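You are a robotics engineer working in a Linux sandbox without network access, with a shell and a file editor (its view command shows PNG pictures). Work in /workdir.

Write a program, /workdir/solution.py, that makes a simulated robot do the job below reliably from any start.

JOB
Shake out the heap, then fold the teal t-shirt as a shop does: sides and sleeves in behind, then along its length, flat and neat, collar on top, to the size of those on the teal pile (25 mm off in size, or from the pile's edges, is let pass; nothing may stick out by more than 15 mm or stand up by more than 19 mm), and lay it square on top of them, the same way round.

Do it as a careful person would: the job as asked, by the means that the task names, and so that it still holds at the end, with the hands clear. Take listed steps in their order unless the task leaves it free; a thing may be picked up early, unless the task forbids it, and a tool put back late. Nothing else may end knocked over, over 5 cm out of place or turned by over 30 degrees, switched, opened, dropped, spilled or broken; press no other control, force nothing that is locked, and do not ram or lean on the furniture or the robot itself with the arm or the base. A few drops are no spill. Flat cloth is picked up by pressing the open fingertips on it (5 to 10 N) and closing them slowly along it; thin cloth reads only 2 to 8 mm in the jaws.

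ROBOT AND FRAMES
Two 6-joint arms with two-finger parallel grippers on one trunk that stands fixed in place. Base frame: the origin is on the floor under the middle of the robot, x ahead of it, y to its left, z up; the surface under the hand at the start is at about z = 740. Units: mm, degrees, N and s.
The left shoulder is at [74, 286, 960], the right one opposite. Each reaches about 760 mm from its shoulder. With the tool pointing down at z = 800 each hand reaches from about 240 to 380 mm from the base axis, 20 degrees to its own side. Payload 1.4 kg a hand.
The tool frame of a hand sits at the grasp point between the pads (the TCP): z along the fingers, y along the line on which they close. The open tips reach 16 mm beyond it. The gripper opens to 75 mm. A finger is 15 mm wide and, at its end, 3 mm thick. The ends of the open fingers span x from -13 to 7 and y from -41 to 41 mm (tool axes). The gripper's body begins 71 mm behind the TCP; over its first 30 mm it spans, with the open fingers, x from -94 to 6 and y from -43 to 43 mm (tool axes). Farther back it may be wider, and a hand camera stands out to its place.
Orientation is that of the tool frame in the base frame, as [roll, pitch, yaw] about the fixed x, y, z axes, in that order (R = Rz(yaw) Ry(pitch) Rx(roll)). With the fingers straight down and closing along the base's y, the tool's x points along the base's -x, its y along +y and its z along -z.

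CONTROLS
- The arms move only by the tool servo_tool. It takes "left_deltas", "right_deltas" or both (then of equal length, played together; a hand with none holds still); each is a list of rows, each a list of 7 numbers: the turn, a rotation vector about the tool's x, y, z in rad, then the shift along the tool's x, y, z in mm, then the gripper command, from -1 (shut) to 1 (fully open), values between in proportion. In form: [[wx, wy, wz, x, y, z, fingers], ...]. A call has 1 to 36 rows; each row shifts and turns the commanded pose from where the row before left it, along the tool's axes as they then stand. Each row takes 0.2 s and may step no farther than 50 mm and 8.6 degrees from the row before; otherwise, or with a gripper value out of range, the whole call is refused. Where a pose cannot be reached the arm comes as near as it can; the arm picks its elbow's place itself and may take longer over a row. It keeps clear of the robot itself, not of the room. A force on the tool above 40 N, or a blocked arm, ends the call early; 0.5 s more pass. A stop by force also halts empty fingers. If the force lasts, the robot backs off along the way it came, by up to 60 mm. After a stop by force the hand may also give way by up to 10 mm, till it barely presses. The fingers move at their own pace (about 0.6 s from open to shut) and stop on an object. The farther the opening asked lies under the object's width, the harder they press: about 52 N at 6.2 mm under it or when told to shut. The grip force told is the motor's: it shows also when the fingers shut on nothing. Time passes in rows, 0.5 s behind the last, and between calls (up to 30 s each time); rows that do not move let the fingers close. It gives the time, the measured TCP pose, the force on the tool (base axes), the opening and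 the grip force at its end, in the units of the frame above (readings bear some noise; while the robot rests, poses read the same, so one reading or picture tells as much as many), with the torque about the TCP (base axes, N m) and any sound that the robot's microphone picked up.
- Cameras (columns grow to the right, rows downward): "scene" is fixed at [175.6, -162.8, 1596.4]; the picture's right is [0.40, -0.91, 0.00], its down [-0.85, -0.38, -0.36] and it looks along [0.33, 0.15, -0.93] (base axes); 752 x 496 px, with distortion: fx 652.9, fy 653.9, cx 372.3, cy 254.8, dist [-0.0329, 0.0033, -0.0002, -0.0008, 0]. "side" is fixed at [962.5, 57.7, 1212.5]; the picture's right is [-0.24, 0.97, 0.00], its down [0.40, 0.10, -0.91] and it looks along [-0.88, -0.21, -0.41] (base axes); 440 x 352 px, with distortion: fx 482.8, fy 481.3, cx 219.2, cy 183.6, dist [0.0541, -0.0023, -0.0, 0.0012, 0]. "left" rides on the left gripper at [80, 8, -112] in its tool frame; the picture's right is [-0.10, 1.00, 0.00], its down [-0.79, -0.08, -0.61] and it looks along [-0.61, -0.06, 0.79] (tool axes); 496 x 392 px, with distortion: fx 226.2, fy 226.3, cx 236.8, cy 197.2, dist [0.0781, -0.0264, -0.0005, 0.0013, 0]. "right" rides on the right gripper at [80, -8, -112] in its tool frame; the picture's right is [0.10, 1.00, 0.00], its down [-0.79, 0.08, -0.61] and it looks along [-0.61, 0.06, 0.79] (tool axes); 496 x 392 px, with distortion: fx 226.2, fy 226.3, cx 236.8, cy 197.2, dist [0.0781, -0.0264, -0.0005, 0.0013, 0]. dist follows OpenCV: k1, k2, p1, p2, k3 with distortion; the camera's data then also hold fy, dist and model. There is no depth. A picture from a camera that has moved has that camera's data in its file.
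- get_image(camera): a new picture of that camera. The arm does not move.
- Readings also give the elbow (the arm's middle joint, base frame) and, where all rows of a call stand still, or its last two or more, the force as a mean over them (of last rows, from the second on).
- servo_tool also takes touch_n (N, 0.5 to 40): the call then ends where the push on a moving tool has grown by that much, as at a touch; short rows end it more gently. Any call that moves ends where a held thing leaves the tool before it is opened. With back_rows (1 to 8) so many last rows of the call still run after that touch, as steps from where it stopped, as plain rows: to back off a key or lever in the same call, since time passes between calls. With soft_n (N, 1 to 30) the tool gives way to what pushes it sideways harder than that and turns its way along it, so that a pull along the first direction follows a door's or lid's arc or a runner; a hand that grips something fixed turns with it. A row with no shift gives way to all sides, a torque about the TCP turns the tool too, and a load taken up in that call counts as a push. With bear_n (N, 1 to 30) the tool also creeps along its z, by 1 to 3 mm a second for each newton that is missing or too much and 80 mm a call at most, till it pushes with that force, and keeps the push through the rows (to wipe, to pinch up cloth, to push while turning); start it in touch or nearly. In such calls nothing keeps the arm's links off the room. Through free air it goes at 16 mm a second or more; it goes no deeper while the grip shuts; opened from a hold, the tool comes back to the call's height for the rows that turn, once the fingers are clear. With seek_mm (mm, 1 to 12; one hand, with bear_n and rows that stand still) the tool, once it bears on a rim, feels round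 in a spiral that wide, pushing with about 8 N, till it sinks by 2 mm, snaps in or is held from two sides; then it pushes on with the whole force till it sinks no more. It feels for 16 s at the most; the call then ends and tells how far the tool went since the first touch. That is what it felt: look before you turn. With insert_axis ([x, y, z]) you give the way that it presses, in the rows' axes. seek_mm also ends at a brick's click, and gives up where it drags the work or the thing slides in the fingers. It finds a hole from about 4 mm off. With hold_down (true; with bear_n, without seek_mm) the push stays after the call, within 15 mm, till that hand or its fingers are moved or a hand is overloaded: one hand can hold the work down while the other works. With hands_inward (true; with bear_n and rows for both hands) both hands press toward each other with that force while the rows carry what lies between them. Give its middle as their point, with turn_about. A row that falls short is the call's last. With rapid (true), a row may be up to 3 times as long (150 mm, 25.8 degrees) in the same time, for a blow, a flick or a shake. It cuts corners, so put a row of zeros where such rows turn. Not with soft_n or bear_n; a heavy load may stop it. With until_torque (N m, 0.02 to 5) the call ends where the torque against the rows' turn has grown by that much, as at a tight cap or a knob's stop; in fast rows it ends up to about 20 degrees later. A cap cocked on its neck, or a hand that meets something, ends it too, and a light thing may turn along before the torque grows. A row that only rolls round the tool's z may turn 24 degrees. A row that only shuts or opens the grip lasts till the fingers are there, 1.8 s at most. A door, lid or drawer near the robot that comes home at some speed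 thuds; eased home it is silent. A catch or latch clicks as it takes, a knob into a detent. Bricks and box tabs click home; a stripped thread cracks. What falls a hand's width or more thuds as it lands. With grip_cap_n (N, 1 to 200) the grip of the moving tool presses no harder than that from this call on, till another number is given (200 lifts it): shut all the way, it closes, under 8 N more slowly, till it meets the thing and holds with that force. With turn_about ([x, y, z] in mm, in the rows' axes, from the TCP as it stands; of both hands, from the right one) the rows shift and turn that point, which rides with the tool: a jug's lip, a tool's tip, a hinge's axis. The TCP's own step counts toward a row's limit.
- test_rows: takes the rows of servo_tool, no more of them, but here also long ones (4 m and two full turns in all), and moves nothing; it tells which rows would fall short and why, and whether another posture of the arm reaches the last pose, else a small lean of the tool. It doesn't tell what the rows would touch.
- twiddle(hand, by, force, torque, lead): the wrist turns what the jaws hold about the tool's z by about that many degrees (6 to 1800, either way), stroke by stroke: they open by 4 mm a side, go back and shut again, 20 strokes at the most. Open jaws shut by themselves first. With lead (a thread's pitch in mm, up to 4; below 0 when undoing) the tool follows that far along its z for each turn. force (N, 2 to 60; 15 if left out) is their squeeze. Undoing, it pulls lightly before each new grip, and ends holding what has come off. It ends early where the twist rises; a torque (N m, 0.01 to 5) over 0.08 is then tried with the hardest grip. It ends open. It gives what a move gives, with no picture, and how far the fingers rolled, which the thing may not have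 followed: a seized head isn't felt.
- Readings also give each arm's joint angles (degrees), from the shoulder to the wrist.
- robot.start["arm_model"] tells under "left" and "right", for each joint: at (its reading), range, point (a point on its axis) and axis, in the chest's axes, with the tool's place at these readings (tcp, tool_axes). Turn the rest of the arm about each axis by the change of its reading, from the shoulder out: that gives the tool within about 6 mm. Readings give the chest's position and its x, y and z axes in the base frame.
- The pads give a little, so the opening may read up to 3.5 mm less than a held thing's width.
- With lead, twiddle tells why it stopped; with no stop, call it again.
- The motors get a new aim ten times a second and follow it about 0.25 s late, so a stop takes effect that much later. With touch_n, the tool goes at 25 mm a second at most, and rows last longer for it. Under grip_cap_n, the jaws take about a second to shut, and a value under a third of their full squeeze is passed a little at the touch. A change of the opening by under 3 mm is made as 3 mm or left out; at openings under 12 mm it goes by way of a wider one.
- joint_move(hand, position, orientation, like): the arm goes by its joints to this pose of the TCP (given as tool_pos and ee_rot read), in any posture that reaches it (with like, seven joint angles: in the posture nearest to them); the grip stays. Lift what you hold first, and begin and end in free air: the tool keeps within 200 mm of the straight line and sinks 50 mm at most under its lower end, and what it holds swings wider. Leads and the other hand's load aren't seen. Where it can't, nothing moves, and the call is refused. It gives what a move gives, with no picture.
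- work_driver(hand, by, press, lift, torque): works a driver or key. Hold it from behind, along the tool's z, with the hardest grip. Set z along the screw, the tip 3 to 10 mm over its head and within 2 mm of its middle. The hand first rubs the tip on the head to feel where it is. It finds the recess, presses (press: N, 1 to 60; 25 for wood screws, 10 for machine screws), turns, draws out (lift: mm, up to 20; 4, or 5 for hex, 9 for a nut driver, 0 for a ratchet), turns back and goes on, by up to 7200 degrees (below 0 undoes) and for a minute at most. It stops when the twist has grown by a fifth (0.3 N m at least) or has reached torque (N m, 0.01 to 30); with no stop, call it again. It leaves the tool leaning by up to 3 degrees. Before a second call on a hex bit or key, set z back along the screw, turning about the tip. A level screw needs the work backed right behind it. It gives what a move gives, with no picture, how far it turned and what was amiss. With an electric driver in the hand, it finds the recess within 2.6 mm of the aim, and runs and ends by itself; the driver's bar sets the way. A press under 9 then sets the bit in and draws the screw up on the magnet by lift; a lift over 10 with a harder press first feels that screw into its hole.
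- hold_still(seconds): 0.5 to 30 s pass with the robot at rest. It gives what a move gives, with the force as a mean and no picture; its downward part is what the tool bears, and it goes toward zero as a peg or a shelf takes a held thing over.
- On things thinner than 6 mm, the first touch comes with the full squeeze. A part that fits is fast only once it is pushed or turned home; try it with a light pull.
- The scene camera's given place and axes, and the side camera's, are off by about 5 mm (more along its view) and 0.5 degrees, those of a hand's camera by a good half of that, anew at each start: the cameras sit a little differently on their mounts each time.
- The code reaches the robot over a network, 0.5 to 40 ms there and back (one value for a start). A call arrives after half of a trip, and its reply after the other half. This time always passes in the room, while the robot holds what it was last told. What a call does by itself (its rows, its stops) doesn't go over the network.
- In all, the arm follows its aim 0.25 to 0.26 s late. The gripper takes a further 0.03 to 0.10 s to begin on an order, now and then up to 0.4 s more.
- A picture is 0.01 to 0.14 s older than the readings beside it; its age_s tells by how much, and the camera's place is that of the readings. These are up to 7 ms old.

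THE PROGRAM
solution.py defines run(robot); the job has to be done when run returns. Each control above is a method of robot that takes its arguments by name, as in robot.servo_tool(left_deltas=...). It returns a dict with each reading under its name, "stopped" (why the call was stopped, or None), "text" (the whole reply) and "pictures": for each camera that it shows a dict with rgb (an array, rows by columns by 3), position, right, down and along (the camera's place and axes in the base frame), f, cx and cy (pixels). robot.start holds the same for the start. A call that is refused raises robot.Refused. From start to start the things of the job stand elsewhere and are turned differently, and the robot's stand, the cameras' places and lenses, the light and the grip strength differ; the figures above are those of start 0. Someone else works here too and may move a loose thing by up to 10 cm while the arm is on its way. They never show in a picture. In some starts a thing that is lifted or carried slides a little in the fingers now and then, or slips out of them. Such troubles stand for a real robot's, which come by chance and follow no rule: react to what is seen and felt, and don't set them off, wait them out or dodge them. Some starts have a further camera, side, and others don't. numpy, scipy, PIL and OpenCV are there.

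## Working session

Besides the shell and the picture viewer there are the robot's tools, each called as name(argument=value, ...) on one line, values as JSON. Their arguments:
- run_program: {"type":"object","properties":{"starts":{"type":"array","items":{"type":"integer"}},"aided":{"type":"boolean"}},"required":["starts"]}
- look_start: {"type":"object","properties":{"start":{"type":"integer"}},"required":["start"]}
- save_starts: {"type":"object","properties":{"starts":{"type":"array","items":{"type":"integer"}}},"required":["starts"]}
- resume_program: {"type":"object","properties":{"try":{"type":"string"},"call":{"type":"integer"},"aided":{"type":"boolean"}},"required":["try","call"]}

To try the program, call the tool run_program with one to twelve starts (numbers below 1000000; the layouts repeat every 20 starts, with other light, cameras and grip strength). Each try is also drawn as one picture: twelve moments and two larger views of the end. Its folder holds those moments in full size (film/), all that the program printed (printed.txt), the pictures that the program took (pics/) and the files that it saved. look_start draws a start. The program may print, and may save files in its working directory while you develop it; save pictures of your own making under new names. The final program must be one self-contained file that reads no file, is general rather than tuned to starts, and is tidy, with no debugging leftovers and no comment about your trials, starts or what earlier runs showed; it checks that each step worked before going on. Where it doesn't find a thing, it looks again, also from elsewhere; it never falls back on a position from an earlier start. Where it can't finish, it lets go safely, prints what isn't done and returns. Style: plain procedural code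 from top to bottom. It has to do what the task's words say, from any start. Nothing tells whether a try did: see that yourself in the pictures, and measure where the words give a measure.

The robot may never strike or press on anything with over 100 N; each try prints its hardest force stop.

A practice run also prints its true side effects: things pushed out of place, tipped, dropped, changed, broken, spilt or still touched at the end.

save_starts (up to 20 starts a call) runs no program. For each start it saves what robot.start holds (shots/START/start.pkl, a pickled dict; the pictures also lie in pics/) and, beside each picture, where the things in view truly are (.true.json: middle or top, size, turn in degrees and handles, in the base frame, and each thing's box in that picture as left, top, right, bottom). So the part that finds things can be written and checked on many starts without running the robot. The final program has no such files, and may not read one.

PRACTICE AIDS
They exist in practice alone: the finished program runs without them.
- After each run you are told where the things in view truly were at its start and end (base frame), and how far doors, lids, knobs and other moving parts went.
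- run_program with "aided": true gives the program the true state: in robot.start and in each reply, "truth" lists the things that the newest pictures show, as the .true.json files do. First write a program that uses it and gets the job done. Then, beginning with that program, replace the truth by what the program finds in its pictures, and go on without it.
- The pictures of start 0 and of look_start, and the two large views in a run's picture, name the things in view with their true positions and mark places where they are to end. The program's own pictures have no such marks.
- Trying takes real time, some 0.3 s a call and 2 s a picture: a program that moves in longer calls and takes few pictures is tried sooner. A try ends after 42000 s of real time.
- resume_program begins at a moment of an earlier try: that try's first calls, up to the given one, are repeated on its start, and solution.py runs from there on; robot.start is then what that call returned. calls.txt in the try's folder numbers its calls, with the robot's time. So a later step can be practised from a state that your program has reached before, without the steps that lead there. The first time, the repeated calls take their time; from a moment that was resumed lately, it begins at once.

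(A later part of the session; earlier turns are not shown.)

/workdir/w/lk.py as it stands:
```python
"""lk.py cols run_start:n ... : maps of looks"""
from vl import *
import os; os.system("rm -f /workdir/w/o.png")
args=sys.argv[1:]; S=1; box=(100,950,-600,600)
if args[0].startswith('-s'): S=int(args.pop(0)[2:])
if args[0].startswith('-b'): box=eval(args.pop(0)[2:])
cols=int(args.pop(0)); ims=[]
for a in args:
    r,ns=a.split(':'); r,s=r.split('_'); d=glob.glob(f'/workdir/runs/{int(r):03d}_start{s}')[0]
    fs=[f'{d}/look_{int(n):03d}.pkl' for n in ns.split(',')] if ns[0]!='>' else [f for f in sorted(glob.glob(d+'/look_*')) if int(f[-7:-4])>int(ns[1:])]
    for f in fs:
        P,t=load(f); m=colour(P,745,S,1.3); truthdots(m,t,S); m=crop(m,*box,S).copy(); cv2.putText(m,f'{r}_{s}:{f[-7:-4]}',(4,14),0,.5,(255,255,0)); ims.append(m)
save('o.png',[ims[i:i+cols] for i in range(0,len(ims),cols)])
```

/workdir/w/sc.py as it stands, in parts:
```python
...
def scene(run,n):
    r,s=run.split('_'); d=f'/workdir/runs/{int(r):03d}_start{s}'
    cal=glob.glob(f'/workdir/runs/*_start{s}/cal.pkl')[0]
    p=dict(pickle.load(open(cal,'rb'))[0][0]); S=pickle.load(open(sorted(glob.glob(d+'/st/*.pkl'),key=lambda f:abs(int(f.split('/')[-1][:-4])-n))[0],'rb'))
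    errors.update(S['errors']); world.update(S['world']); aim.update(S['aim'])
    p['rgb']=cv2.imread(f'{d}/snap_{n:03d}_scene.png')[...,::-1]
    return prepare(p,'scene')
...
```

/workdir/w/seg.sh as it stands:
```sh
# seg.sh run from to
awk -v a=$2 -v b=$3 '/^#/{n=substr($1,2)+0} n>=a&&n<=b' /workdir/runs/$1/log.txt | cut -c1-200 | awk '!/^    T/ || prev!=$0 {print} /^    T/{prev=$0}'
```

View /workdir/runs/085_start203/film.png

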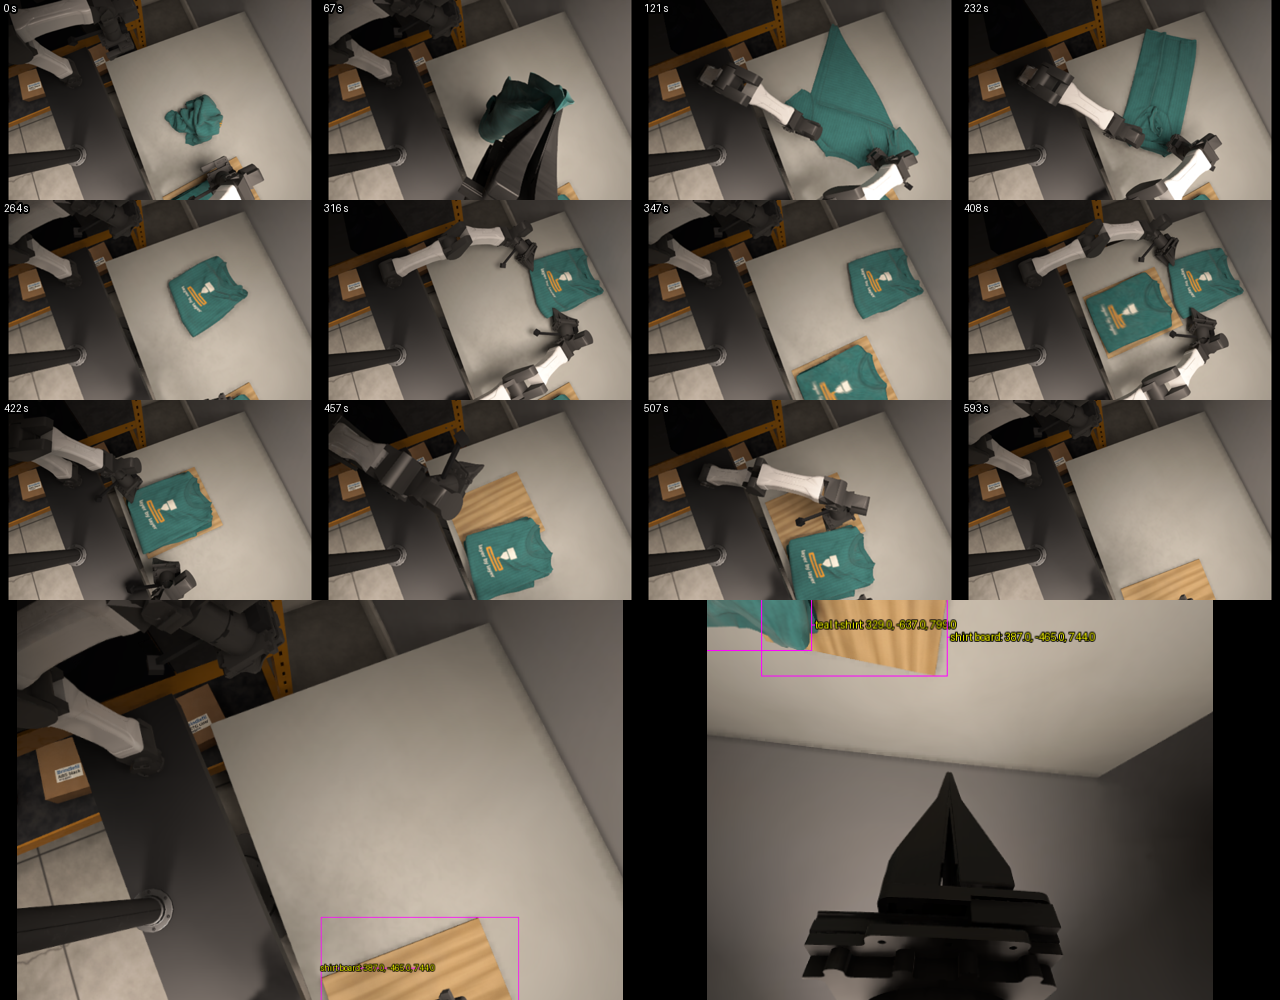

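```bash
cd /workdir; cat w/devlog.py | head -70; sh w/seg.sh 085_start203 362 378 | cut -c1-200; echo; sh w/seg.sh 085_start213 374 428 | grep -v "R  |l.*|r" | cut -c1-200
```

```text
import time,sys,os,numpy as np,json
class Tap:
    """logs every call of the robot"""
    def __init__(s,robot,core):
        s.r=robot; s.core=core; s.start=robot.start; s.Refused=robot.Refused; s.n=0; s.truth={}; s.note(robot.start); s.picn=0; s.hook=None
    def note(s,r):
        for t in r.get('truth',[]) or []:
            k=t['name']
            if k.startswith('folded'): k='pile' if t['centre'][2]>768 else 'pile2'
            s.truth[k]=t
    def T(s):
        t=s.truth.get('teal t-shirt')
        if t: print('    T',[[int(v) for v in c] for c in t['own_corners']],'neck',[int(v) for v in t['neck']],'open',t['lies_open'],'top',t['top_z'])
    def __getattr__(s,name):
        f=getattr(s.r,name)
        def call(**k):
            t0=time.time(); r=f(**k); s.note(r)
            if name!='test_rows': s.n+=1
            if 'time_s' in r and name not in('get_image','test_rows'):
                n=len(k.get('left_deltas') or k.get('right_deltas') or [])
                o=f"#{s.n} {time.time()-t0:.0f}r {r['time_s']}s {n}{'R' if k.get('rapid') else ''} {r['stopped'] or ''}"
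                for h in ('left','right'):
                    if h+'_deltas' in k or name!='servo_tool':
                        p=np.array(r[h+'_tool_pos']); g=lambda v:','.join('%.0f'%x for x in v)
                        o+=f" |{h[0]} {g(p)} e{g(p-s.core.aim[h][0])} F{g(r[h+'_contact_force'])} w{r[h+'_grip_width']}"
                for l in r['text'].split('\n'):
                    if 'out of reach' in l or 'leant' in l or 'sound' in l or 'heard' in l: o+='\n   !! '+l[:250]
                print(o)
                if s.core.holding and n>1: s.T()
                sys.stdout.flush()
                if s.hook: s.hook()
            return r
        return call
def startno(): return int(os.getcwd().split('start')[-1].split('_')[0])
def quiet(): sys.stdout=open('log.txt','w')
#362 3r 439.9s 8R  |l 337,260,1120 e3,-2,9 F1,-0,2 w0.0 |r 341,-303,1118 e4,-3,7 F1,-0,2 w0.0
LOOK 362
    T [[490, 29, 799], [446, -46, 793], [468, 63, 817], [430, -1, 800]] neck [563, 33, 789] open 0.29 top 828.0
PEEK 362
pile [-1.9 23.6 23.4 16.4] 100.0 0.1810975609756095
MARK check_pile 362 18:56:03
    board [409.0, 12.0, 744.0] -1.0 [406.2  12.   -0.9]
MARK scan2 362 18:56:03
    board [409.0, 12.0, 744.0] -1.0 [406.2  12.   -0.9]
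board [406.2  12.   -0.9] goal [ 398.9 -476.9    2.4]
#363 2r 441.7s 4R  |l 420,195,840 e9,-2,15 F2,0,0 w0.0
#364 1r 442.6s 2  |l 419,195,787 e8,-2,14 F0,-0,1 w0.0
#365 67r 447.5s 21  |l 409,-71,769 e8,8,13 F-4,5,0 w0.0
#366 19r 449.0s 5  |l 410,-64,960 e7,-1,16 F-4,3,-2 w0.0
#367 4r 451.0s 7R  |l 336,257,1125 e2,-4,14 F1,-0,3 w0.0
#368 4r 453.3s 9R  |l 470,166,1046 e-1,-3,12 F-0,0,-0 w0.0 |r 354,-116,1113 e3,-1,13 F0,-0,-0 w0.0
#371 6r 457.0s 15R  |l 372,85,1210 e3,-5,5 F-1,1,-1 w0.0 |r 448,-520,1098 e4,-0,10 F-2,1,-1 w0.0
#374 3r 459.3s 8R  |l 336,259,1120 e2,-2,9 F1,-1,-0 w0.0 |r 340,-302,1119 e3,-2,8 F0,-0,0 w0.0
LOOK 374
    T [[476, -205, 797], [427, -276, 788], [458, -171, 818], [415, -230, 798]] neck [549, -207, 788] open 0.29 top 826.0
board [404.7 -14.9  -1.2] goal [ 398.9 -476.9    2.4]
#375 2r 460.9s 4R  |l 416,172,836 e6,2,12 F1,1,1 w0.0
#376 2r 461.8s 2  |l 416,170,785 e7,-1,13 F1,0,1 w0.0
#377 26r 466.7s 21  |l 407,-98,769 e8,7,14 F-5,5,2 w0.0
#378 22r 468.5s 5  |l 404,-90,956 e3,-0,12 F-4,2,-0 w0.0

LOOK 374
    T [[889, 100, 749], [907, -20, 748], [842, 99, 751], [748, 111, 755]] neck [950, 54, 742] open 0.29 top 784.0
PEEK 374
packet [615.3  35.6   1.6] 103.0 0.08461538461538448 [[-153, -154, -155, -153, -151, -149, -149, -148, -147, -146, -147, -146, -147, -136], [149, 154, 155, 154, 154, 153, 153, 153, 154, 156, 157, 151,
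board [ 433.2 -606.7   -2.1] goal [ 372.3 -267.4    0. ]
#375 4r 494.3s 9R  |r 438,-787,833 e5,5,7 F-2,5,0 w0.0
#376 1r 495.2s 2  |r 435,-790,790 e1,2,16 F-2,3,1 w0.0
#377 11r 499.8s 20R  |r 412,-552,767 e10,-19,11 F2,-3,1 w0.0
#378 3r 501.4s 5  |r 403,-545,938 e1,3,-7 F-3,1,-2 w0.0
#379 2r 502.9s 5R  |r 339,-300,1118 e2,-0,7 F1,-1,2 w0.0
LOOK 386
board [ 427.6 -567.2   -3.4] goal [ 372.3 -267.4    0. ]
#387 3r 513.5s 8R  |r 448,-757,843 e-2,-3,16 F0,-0,1 w0.0
#388 1r 514.4s 2  |r 450,-757,791 e-1,-3,16 F-1,1,1 w0.0
#389 8r 519.2s 21  |r 417,-485,759 e1,-12,3 F2,-4,-0 w0.0
#390 2r 520.8s 5  |r 415,-486,944 e-1,2,-2 F-1,2,-1 w0.0
#391 2r 522.4s 5R  |r 343,-299,1114 e6,1,3 F1,-0,2 w0.0
LOOK 398
board [ 398.2 -317.9   -6. ] goal [397.3  32.6   0. ]
#399 3r 532.4s 5R  |r 398,-511,834 e3,-5,9 F1,0,2 w0.0
#400 1r 533.3s 2  |r 400,-510,783 e4,-3,11 F-1,1,1 w0.0
#401 20r 538.1s 21  |r 411,-240,758 e4,-13,1 F3,-3,0 w0.0
#402 4r 539.6s 5  |r 403,-248,945 e-1,-5,-0 F-1,0,-2 w0.0
#403 2r 541.1s 4R  |r 335,-300,1114 e-2,-0,3 F-1,-0,-2 w0.0
LOOK 410
board [406.2 -73.4  -3.6] goal [397.3  32.6   0. ]
#411 2r 550.8s 4R  |r 420,-259,834 e0,1,9 F-0,1,1 w0.0
#412 1r 551.7s 2  |r 423,-260,783 e2,1,10 F0,-1,1 w0.0
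#413 16r 554.7s 12  |r 424,-122,767 e3,-0,9 F-2,-1,0 w0.0
#414 2r 556.2s 5  |r 422,-136,946 e4,2,-0 F0,0,-1 w0.0
#415 2r 557.6s 4R  |r 342,-298,1117 e5,2,6 F2,1,3 w0.0
LOOK 422
board [406.  -69.7  -3.6] goal [397.3  32.6   0. ]
#423 2r 567.4s 4R  |r 430,-260,836 e9,-3,10 F1,0,0 w0.0
#424 2r 568.3s 2  |r 428,-260,783 e7,-3,10 F-1,0,0 w0.0
#425 14r 571.1s 11  |r 422,-124,767 e1,-3,10 F-2,-0,0 w0.0
#426 2r 572.6s 5  |r 421,-141,946 e2,-3,-0 F-0,0,-2 w0.0
#427 2r 574.0s 4R  |r 341,-297,1119 e4,3,8 F-1,1,-1 w0.0
```

```bash
cd /workdir; cat > w/t_ez.py <<'E'
import re,glob,numpy as np
for f in sorted(glob.glob('/workdir/runs/0[78]*/log.txt')):
    rows={'l':[],'r':[]}; last={}
    for l in open(f):
        for m in re.finditer(r'\|(\w) (-?\d+),(-?\d+),(-?\d+) e(-?\d+),(-?\d+),(-?\d+) F\S+ w([\d.]+)',l):
            h=m[1]; v=list(map(float,m.groups()[1:])); z=v[2]-v[5]
            rows[h].append(v+[z-last.get(h,z)]); last[h]=z
    out=f.split('/')[-2]
    if len(rows['l'])<40: continue
    for h in 'lr':
        a=np.array(rows[h]); free=(a[:,6]<.3)|(a[:,6]>20)
        rest=free&(abs(a[:,2]-1115)<20)&(abs(a[:,0]-337)<15)
        dn=free&(a[:,2]>800)&(a[:,2]<880)&(a[:,7]<-100); up=free&(a[:,2]>880)&(a[:,2]<1000)&(a[:,7]>100)
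        hv=free&(a[:,2]>778)&(a[:,2]<815)&(abs(a[:,7]+52)<4)
        g=lambda m:'%5.1f±%3.1f'%(a[m,5].mean(),a[m,5].std()) if m.any() else '    -    '
        out+=f' | {h} rest{g(rest)} down{g(dn)} hover{g(hv)} up{g(up)}'
    print(out)
E
python3 w/t_ez.py
```

```text
072_start92 | l rest -0.1±2.0 down 10.0±0.0 hover 10.0±0.0 up    -     | r rest  0.3±2.8 down  5.0±0.7 hover    -     up -6.3±0.5
073_start32 | l rest -0.1±2.3 down 10.5±1.5 hover 10.0±1.0 up -9.0±0.0 | r rest  0.3±1.3 down  4.7±4.1 hover    -     up -5.0±4.0
073_start81 | l rest  1.9±1.9 down  9.3±2.6 hover  9.0±0.0 up -8.3±2.9 | r rest  1.8±2.5 down  6.6±2.2 hover  9.0±0.8 up -6.0±1.6
074_start86 | l rest  0.3±1.9 down 11.0±3.7 hover 12.0±1.0 up -5.0±0.0 | r rest  2.8±3.2 down  7.7±0.5 hover    -     up -6.0±1.0
074_start97 | l rest  0.1±1.5 down  8.3±1.2 hover  8.5±0.5 up-10.0±0.0 | r rest  0.8±1.8 down  8.7±4.1 hover 10.0±1.0 up -3.0±2.0
075_start86 | l rest  0.1±2.0 down 11.0±4.3 hover 11.0±0.0 up  2.0±0.0 | r rest  1.9±2.8 down  7.3±0.5 hover    -     up -6.0±3.0
075_start97 | l rest  0.2±2.0 down 10.3±1.2 hover  9.5±0.5 up-11.0±0.0 | r rest  0.2±1.5 down  7.7±1.2 hover  9.0±0.0 up -4.0±3.0
076_start102 | l rest  0.2±1.6 down  8.3±0.9 hover  8.5±0.5 up -7.0±0.0 | r rest  1.8±1.6 down  7.0±2.6 hover  8.7±0.5 up -6.0±2.0
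076_start115 | l rest  0.6±2.3 down  9.7±2.1 hover 11.0±0.0 up -9.0±0.0 | r rest  0.0±3.4 down  8.5±3.8 hover  9.7±1.7 up -6.0±3.0
077_start124 | l rest -0.9±1.8 down 11.0±2.0 hover  9.0±0.0 up -7.0±2.0 | r rest  1.4±1.7 down  7.7±0.5 hover  7.3±1.2 up -7.0±2.0
077_start130 | l rest  2.9±2.5 down  9.4±3.2 hover  9.3±2.8 up -6.5±4.1 | r rest  3.1±2.5 down  6.8±3.3 hover  8.6±3.6 up -8.3±4.8
079_start133 | l rest  2.6±3.6 down 10.3±6.1 hover 12.7±2.1 up -2.0±3.5 | r rest  2.6±3.0 down  9.2±3.0 hover 11.0±0.8 up -9.0±5.1
079_start144 | l rest  3.1±3.3 down  9.9±2.2 hover 12.1±2.5 up -7.0±4.1 | r rest  2.3±2.2 down  7.1±2.2 hover  8.2±2.1 up -8.4±3.9
080_start148 | l rest  2.2±2.5 down  7.2±1.5 hover  7.0±0.0 up -8.0±2.5 | r rest  0.1±2.2 down  6.0±2.4 hover  9.0±0.0 up-11.0±3.6
080_start156 | l rest  2.5±3.2 down  7.1±2.9 hover  7.1±2.2 up -2.6±4.6 | r rest  2.0±2.0 down  8.4±2.1 hover  7.8±2.2 up -7.3±3.6
081_start159 | l rest -5.7±4.9 down  2.2±6.5 hover 10.0±1.0 up-11.0±11.6 | r rest  1.6±2.0 down  9.6±2.8 hover  9.6±2.3 up -5.3±3.9
081_start160 | l rest  1.4±1.8 down 11.8±1.8 hover 13.7±1.2 up -5.4±3.2 | r rest  0.3±2.0 down  6.2±3.5 hover    -     up-10.3±7.5
083_start165 | l rest  4.3±3.0 down 10.0±3.1 hover 10.2±2.7 up -4.8±4.8 | r rest  4.8±2.2 down  9.5±3.3 hover 11.4±2.0 up -4.1±5.0
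083_start177 | l rest  4.5±1.7 down 10.5±2.3 hover 10.8±1.6 up -4.0±8.3 | r rest  3.5±2.4 down  8.0±1.9 hover 11.0±2.5 up -7.2±4.5
084_start180 | l rest  3.1±2.0 down  9.8±1.6 hover 10.0±1.8 up -1.5±5.9 | r rest  4.0±2.9 down  9.0±2.2 hover 10.0±1.9 up -6.7±4.5
084_start199 | l rest  3.7±2.1 down 10.4±2.6 hover 11.2±2.9 up -4.8±2.6 | r rest  4.8±2.4 down  8.5±2.6 hover 12.3±2.5 up -4.1±3.7
085_start203 | l rest  5.9±3.9 down 10.4±6.0 hover 13.5±2.6 up  5.3±8.6 | r rest  6.0±2.4 down 10.6±4.1 hover 10.7±2.7 up -2.6±5.2
085_start213 | l rest  6.0±3.7 down 10.5±2.2 hover 10.7±2.0 up -0.8±8.4 | r rest  5.8±3.1 down 10.4±3.4 hover 11.8±2.4 up -1.8±4.3
```

```bash
cd /workdir; cat > w/t_ez2.py <<'E'
import re,glob,sys,numpy as np
for f in sys.argv[1:]:
    print(f); prev=None
    for l in open(f'/workdir/runs/{f}/log.txt'):
        if l.startswith('LOOK') and prev: 
            print(prev.split()[0],prev.split()[2],*re.findall(r' e(\S+)',prev),end=' | ')
        if l.startswith('#'): prev=l
    print()
E
python3 w/t_ez2.py 085_start203 085_start213 084_start199 083_start165 080_start156
```

```text
085_start203
#11 11.3s 0,1,2 1,-0,3 | #36 46.2s 2,0,4 -1,-0,4 | #43 54.8s 2,0,3 1,-1,3 | #123 176.4s 1,-2,6 -1,-4,4 | #140 203.0s 1,-1,6 1,-2,6 | #155 223.1s 2,-2,5 2,-3,5 | #199 264.0s 2,-1,5 2,-2,4 | #212 279.2s 1,-1,7 1,-5,3 | #227 299.2s 1,-2,6 1,-2,5 | #269 338.1s 4,-1,7 3,-2,4 | #281 358.0s 2,-2,8 3,-2,5 | #293 376.5s 3,-2,8 3,-5,7 | #305 393.5s 3,-2,8 3,-4,8 | #312 402.0s 3,-3,7 3,-1,7 | #362 439.9s 3,-2,9 4,-3,7 | #374 459.3s 2,-2,9 3,-2,8 | #386 478.9s 2,-2,8 1,-4,10 | #398 498.2s 2,-2,10 2,-4,8 | #410 517.4s 2,-2,11 4,-5,9 | #424 538.1s 2,1,4 4,-6,9 | #436 557.3s 0,0,5 4,-1,9 | #448 575.7s 0,0,4 2,-5,9 | #460 592.6s 1,-0,4 3,-5,9 | 
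085_start213
#11 11.1s 2,0,4 -1,-2,5 | #36 48.1s 1,-2,4 3,-3,5 | #48 64.7s 1,-0,4 3,-6,3 | #60 82.7s 2,-2,4 -3,-0,5 | #72 99.9s 0,-1,4 -0,0,1 | #79 108.4s 1,-2,5 -2,-3,2 | #134 186.5s 1,1,3 3,-4,3 | #152 213.4s 0,-2,3 -0,-4,0 | #234 332.1s 1,1,3 -2,0,1 | #257 368.7s 2,-3,5 1,-2,0 | #274 394.7s 2,1,3 -2,-1,3 | #289 414.9s 0,-3,5 -1,-3,1 | #332 457.1s 2,-1,7 -0,-4,6 | #374 491.2s 0,-2,5 -0,-3,5 | #386 511.2s 1,-2,6 2,-3,5 | #398 530.6s -1,-1,6 2,-2,6 | #410 549.2s 2,-4,8 1,-1,6 | #422 565.8s 2,-3,9 1,-3,5 | #434 582.1s 2,-3,7 0,-4,6 | #446 598.0s 2,-3,10 2,-1,5 | #458 614.0s 1,-2,9 2,-4,6 | #470 630.1s 2,-4,11 3,-2,6 | #482 646.2s 3,-5,9 2,0,7 | #494 662.3s 2,-4,11 0,-3,7 | #506 678.2s 2,-2,11 2,-4,6 | #518 694.1s 3,-6,11 1,-0,9 | #530 710.1s 3,-3,13 2,-3,9 | #542 726.0s 4,-3,11 1,-3,7 | #555 742.7s 2,-5,12 4,-4,9 | 
084_start199
#11 11.3s 0,-0,4 -1,-2,3 | #36 47.4s 1,-2,3 -0,-1,2 | #48 63.9s 1,-1,4 -1,-2,6 | #55 72.4s 1,-0,3 1,-3,3 | #139 196.7s -0,-1,3 -1,-2,6 | #156 223.2s 1,0,2 -0,-0,5 | #171 243.1s 1,-1,3 -1,-2,5 | #215 281.9s 2,-0,4 2,-4,3 | #257 316.9s 1,-1,5 -0,-1,7 | #272 337.9s 2,-2,6 1,-2,5 | #290 368.7s 1,-1,6 -0,-1,6 | 
083_start165
#11 11.2s 0,-0,2 2,-1,3 | #36 45.3s 1,-2,3 1,-2,5 | #43 54.1s 0,-1,4 1,-2,3 | #124 171.4s 1,-2,5 1,-2,4 | #140 196.7s 1,-3,4 -0,-2,2 | #155 215.9s -0,-5,7 2,-2,5 | #198 260.7s 1,-0,3 2,-2,5 | #240 297.3s 1,-0,3 2,-1,6 | #252 317.1s 2,-2,4 2,-0,5 | #264 335.6s 1,-1,4 2,-4,5 | #276 352.7s 1,-1,4 2,-2,5 | #283 361.1s 3,-2,5 2,-2,4 | #356 418.7s 1,-2,5 3,-3,6 | #368 437.4s 1,-2,7 4,-3,8 | #380 454.0s 1,-2,6 5,-3,8 | 
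080_start156
#9 10.0s 0,0,-1 -0,-2,-0 | #34 44.5s 1,-1,1 -0,-1,0 | #41 52.9s 0,-1,0 -1,-3,0 | #122 173.6s 1,-1,0 -1,-2,-0 | #139 199.3s 1,-2,2 -1,-2,1 | #154 218.8s 1,-1,2 -1,-1,0 | #191 260.6s 1,-1,3 -1,-2,0 | #233 297.1s 1,-2,2 -1,-2,1 | #245 317.2s 2,-2,4 -2,-4,3 | #257 335.6s 1,-3,4 -2,-3,2 | #269 352.6s 1,-3,4 -1,-3,2 | #276 360.9s 1,-3,5 -2,-3,2 | 
```

```bash
cd /workdir; sh w/seg.sh 085_start213 110 128 | cut -c1-220; sh w/seg.sh 085_start213 1 5 | cut -c1-200; cd w; python3 lk.py -s2 -b200,1000,-450,450 3 '85_203:199,212,362' '85_213:113,332,374'
```

```text
#110 18r 157.4s 10R  |r 185,-100,1035 e2,1,3 F1,1,2 w0.0
    T [[717, 415, 820], [535, 118, 742], [782, -290, 749], [286, 143, 745]] neck [443, -191, 742] open 0.66 top 837.0
#112 9r 158.8s 4R  |r 380,-105,1047 e0,-5,7 F-2,-1,-1 w0.0
PEEK 113
sleeve [899.5 278.5 -44.4] 0.9603960396039604
#114 8r 160.1s 1  |l 718,418,829 e3,-6,10 F-3,-0,0 w41.4
#115 6r 161.5s 4  |l 717,423,942 e2,-1,-0 F-2,-1,-1 w41.4
#116 2r 163.7s 8R  |l 339,260,1116 e5,-1,5 F1,1,1 w41.4 |r 342,-301,1117 e5,-1,5 F2,1,1 w0.0
neck [902.1 273.4 -44.5] 0.782608695652174 [ 1.6 -4.5]
#117 2r 165.9s 8R  |l 344,2,830 e6,-1,8 F1,-2,1 w50.4 |r 596,-284,841 e1,-4,15 F-6,-2,-0 w50.4
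#118 1r 166.9s 2  |l 342,3,778 e4,-1,9 F0,0,1 w50.4 |r 599,-283,790 e3,-2,16 F-0,-1,0 w50.4
#119 6r 168.2s 3 stopped in row 3 (right hand): the force on the tool passed its limit at 46 N (the readings are from after the stop); the commanded pose is now the measured one |l 343,1,761 e12,-7,22
take_shoulders: stopped in row 3 (right hand): the force on the tool passed its limit at 46 N (the readings are from after the stop); the commanded pose is now the measured one
#120 6r 168.9s 1  |l 343,1,761 e0,0,0 F1,0,1 w41.4
#121 10r 170.4s 5  |l 344,3,946 e-2,4,-6 F1,-0,-1 w41.4
#122 6r 171.4s 1  |r 600,-281,763 e0,0,0 F-3,-2,-1 w41.4
#123 6r 172.9s 5  |r 592,-281,941 e-2,-5,-12 F-2,-0,-2 w41.4
#124 1r 174.5s 5R  |l 335,263,1110 e1,2,-2 F-2,-1,-3 w41.4
#125 1r 175.2s 0  |l 335,263,1112 e1,1,0 F-2,0,-2 w41.4 |r 592,-281,942 e-2,-5,-11 F-1,-1,-2 w41.4
#126 3r 177.5s 9R  |r 338,-303,1107 e1,-3,-4 F1,0,2 w41.4
#127 1r 178.3s 0  |l 335,263,1112 e1,2,0 F-1,-0,-2 w41.4 |r 338,-301,1113 e1,-1,2 F3,-0,1 w41.4
MARK make_room 127 18:17:44
    T [[709, 442, 742], [535, 118, 742], [782, -290, 749], [285, 140, 746]] neck [443, -191, 742] open 0.67 top 772.0
    board [435.0, -606.0, 744.0] -2.0 [ 433.3 -606.9   -2.1]
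#128 2r 180.6s 9R  |l 470,168,1038 e-1,-1,4 F-4,-1,-2 w0.0 |r 350,-116,1103 e-1,-1,3 F-1,-1,-0 w0.0
#1 1r 1.4s 4R  |l 334,266,1107 e-1,4,-4 F-2,1,-3 w0.0 |r 335,-302,1118 e-2,-2,7 F-1,-0,-0 w0.0
#2 1r 2.1s 0  |l 334,262,1114 e-0,1,2 F-2,-0,-2 w0.0 |r 336,-302,1117 e-1,-2,6 F-0,0,1 w0.0
#3 1r 2.8s 0  |l 334,262,1114 e-0,1,2 F-0,0,-2 w0.0 |r 336,-300,1116 e-1,-0,5 F-0,-0,1 w0.0
#5 2r 5.2s 9R  |l 470,167,1038 e-1,-2,4 F0,-0,-0 w0.0 |r 350,-113,1104 e-1,2,4 F-1,-1,-1 w0.0
```

View /workdir/w/o.png

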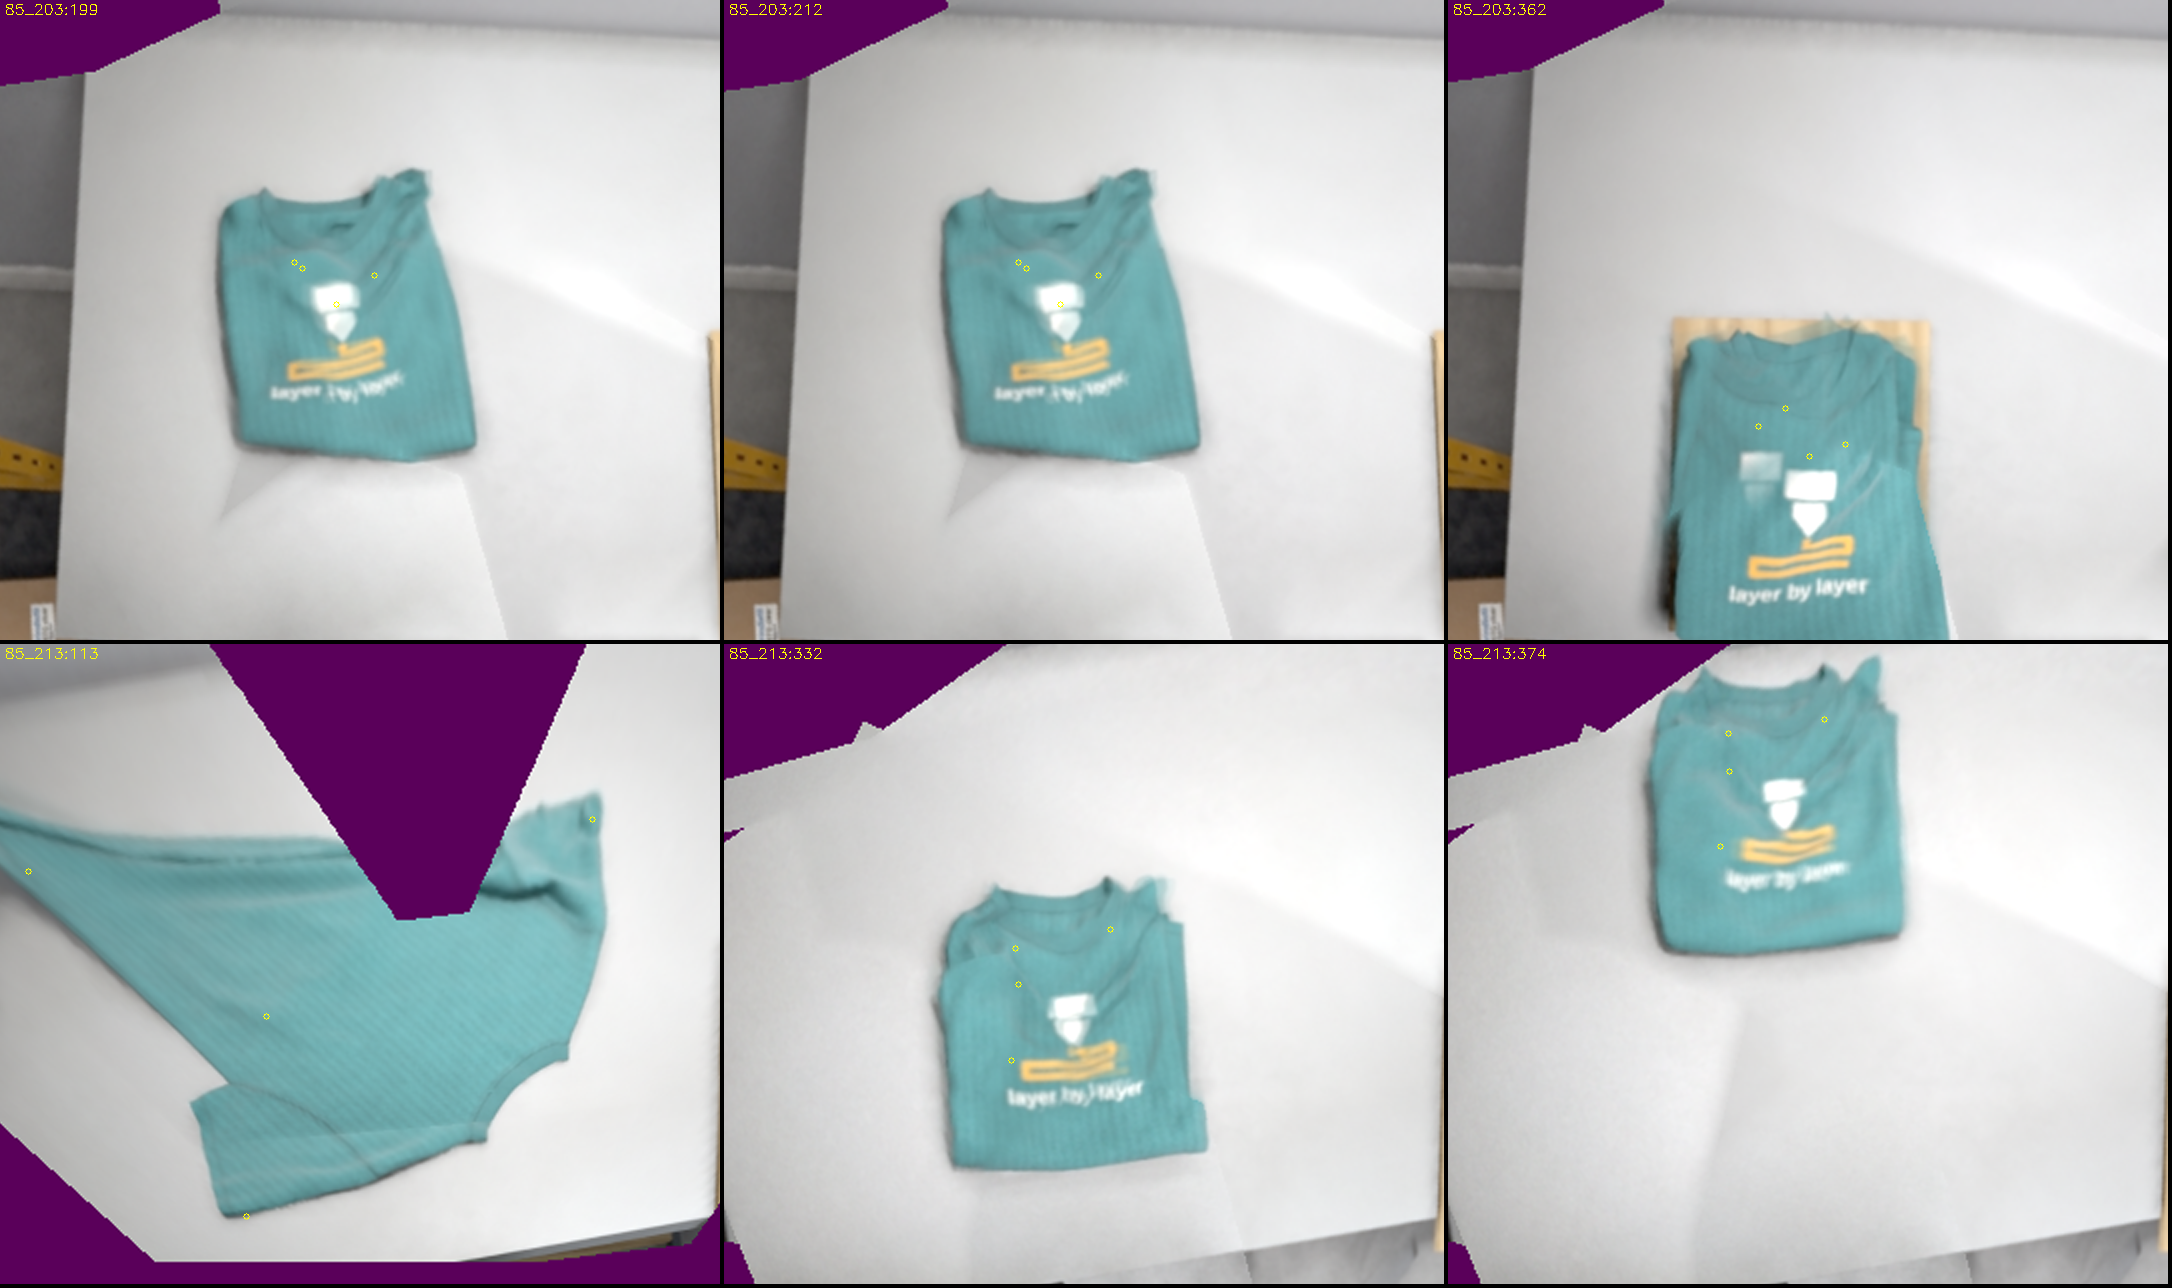

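```bash
cd /workdir/w; cat sc.py fs.py tr.py; ls ../runs/085_start203/snap_*scene* ../runs/085_start213/snap_*scene* | sed 's/.*start//; s/snap_//; s/_scene.png//' | tr '\n' ' '; ls ../runs/085_start2*/snap_*side* | wc -l
```

```text
"""sc.py z run:n,n ... : rectified scene snaps -> o.png"""
from vl import *
def scene(run,n):
    r,s=run.split('_'); d=f'/workdir/runs/{int(r):03d}_start{s}'
    cal=glob.glob(f'/workdir/runs/*_start{s}/cal.pkl')[0]
    p=dict(pickle.load(open(cal,'rb'))[0][0]); S=pickle.load(open(sorted(glob.glob(d+'/st/*.pkl'),key=lambda f:abs(int(f.split('/')[-1][:-4])-n))[0],'rb'))
    errors.update(S['errors']); world.update(S['world']); aim.update(S['aim'])
    p['rgb']=cv2.imread(f'{d}/snap_{n:03d}_scene.png')[...,::-1]
    return prepare(p,'scene')
if __name__=='__main__':
    z=float(sys.argv[1]); T=[]
    for a in sys.argv[2:]:
        run,ns=a.split(':')
        for n in ns.split(','):
            p=scene(run,int(n)); im=img(in_picture(p,'colour',MAP_XY,z).clip(0,9)**0.7*1.0,2); im=crop(im,200,850,-260,320,2).copy()
            cv2.putText(im,f'{run}:{n}',(2,12),0,0.45,(255,255,0)); T.append(im); print(run,eye(p)[0])
    save('o.png',[T[i:i+4] for i in range(0,len(T),4)])
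"""fs.py run:n ... : final scene snap in the pile's frame, with the pile's outline and true corners -> o.png"""
from sc import *
T=[]
for a in sys.argv[1:]:
    run,n=a.split(':'); n=int(n); p=scene(run,n); r,s=run.split('_'); d=f'/workdir/runs/{int(r):03d}_start{s}'
    t=pickle.load(open(sorted(glob.glob(d+'/st/*.pkl'),key=lambda f:abs(int(f.split('/')[-1][:-4])-n))[0],'rb'))['truth']; q=t['pile']; pose=np.array([*q['centre'][:2],q['yaw']+90])
    G=placed(np.moveaxis(np.mgrid[250:-250:-.5,200:-200:-.5],0,-1),pose)
    m=(np.nan_to_num(in_picture(p,'colour',G,800)).clip(0,1)**.7*255).astype(np.uint8).copy(); cv2.rectangle(m,(114,128),(686,872),(255,0,0),1); cv2.rectangle(m,(64,78),(736,922),(255,160,0),1)
    for c in t['teal t-shirt']['corners']+[t['teal t-shirt']['neck']]: e=local(c[:2],pose); cv2.circle(m,(int(400-2*e[1]),int(500-2*e[0])),4,(255,255,0),1)
    cv2.putText(m,a,(2,14),0,0.5,(255,0,255)); T.append(m)
save('o.png',[T[i:i+2] for i in range(0,len(T),2)])
"""tr.py run from to : tips and true corners per call"""
from vl import *
r,a,b=sys.argv[1],int(sys.argv[2]),int(sys.argv[3]); fs=sorted(glob.glob(f'/workdir/runs/{r}/st/*.pkl'),key=lambda f:int(f.split('/')[-1][:-4]))
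SS=[pickle.load(open(f,'rb')) for f in fs]; g=lambda v:'('+','.join('%.0f'%x for x in v)+')'
for S,N in zip(SS,SS[1:]):
    if a<=S['n']<=b:
        errors.update(S['errors']); aim.update(S['aim']); readings.update(N['readings']); t=S['truth']['teal t-shirt']
        print(S['n'],*[g(tip_of(h,True))+'w%.0f'%readings[h+'_grip_width'] for h in HANDS],'C',*map(g,t['corners']),'N',g(t['neck']),'top',t['top_z'],'P',g(S['truth']['pile']['centre'][:2]))
203/163 203/166 203/169 203/172 203/177 203/181 203/185 203/188 203/233 203/236 203/240 203/243 203/247 203/251 203/255 203/258 203/261 203/318 203/321 203/325 203/328 203/331 203/334 203/338 203/342 203/346 203/349 203/352 203/354 213/296 213/299 213/302 213/305 213/310 213/314 213/318 213/321 213/338 213/341 213/345 213/348 213/352 213/356 213/360 213/363 213/366 56
```

```bash
cd /workdir/w; python3 sc.py 760 85_203:163,169,172,177,181,185,188,354 85_213:296,299,302,305,310,314,318,321 >/dev/null
```

```text
(no output)
```

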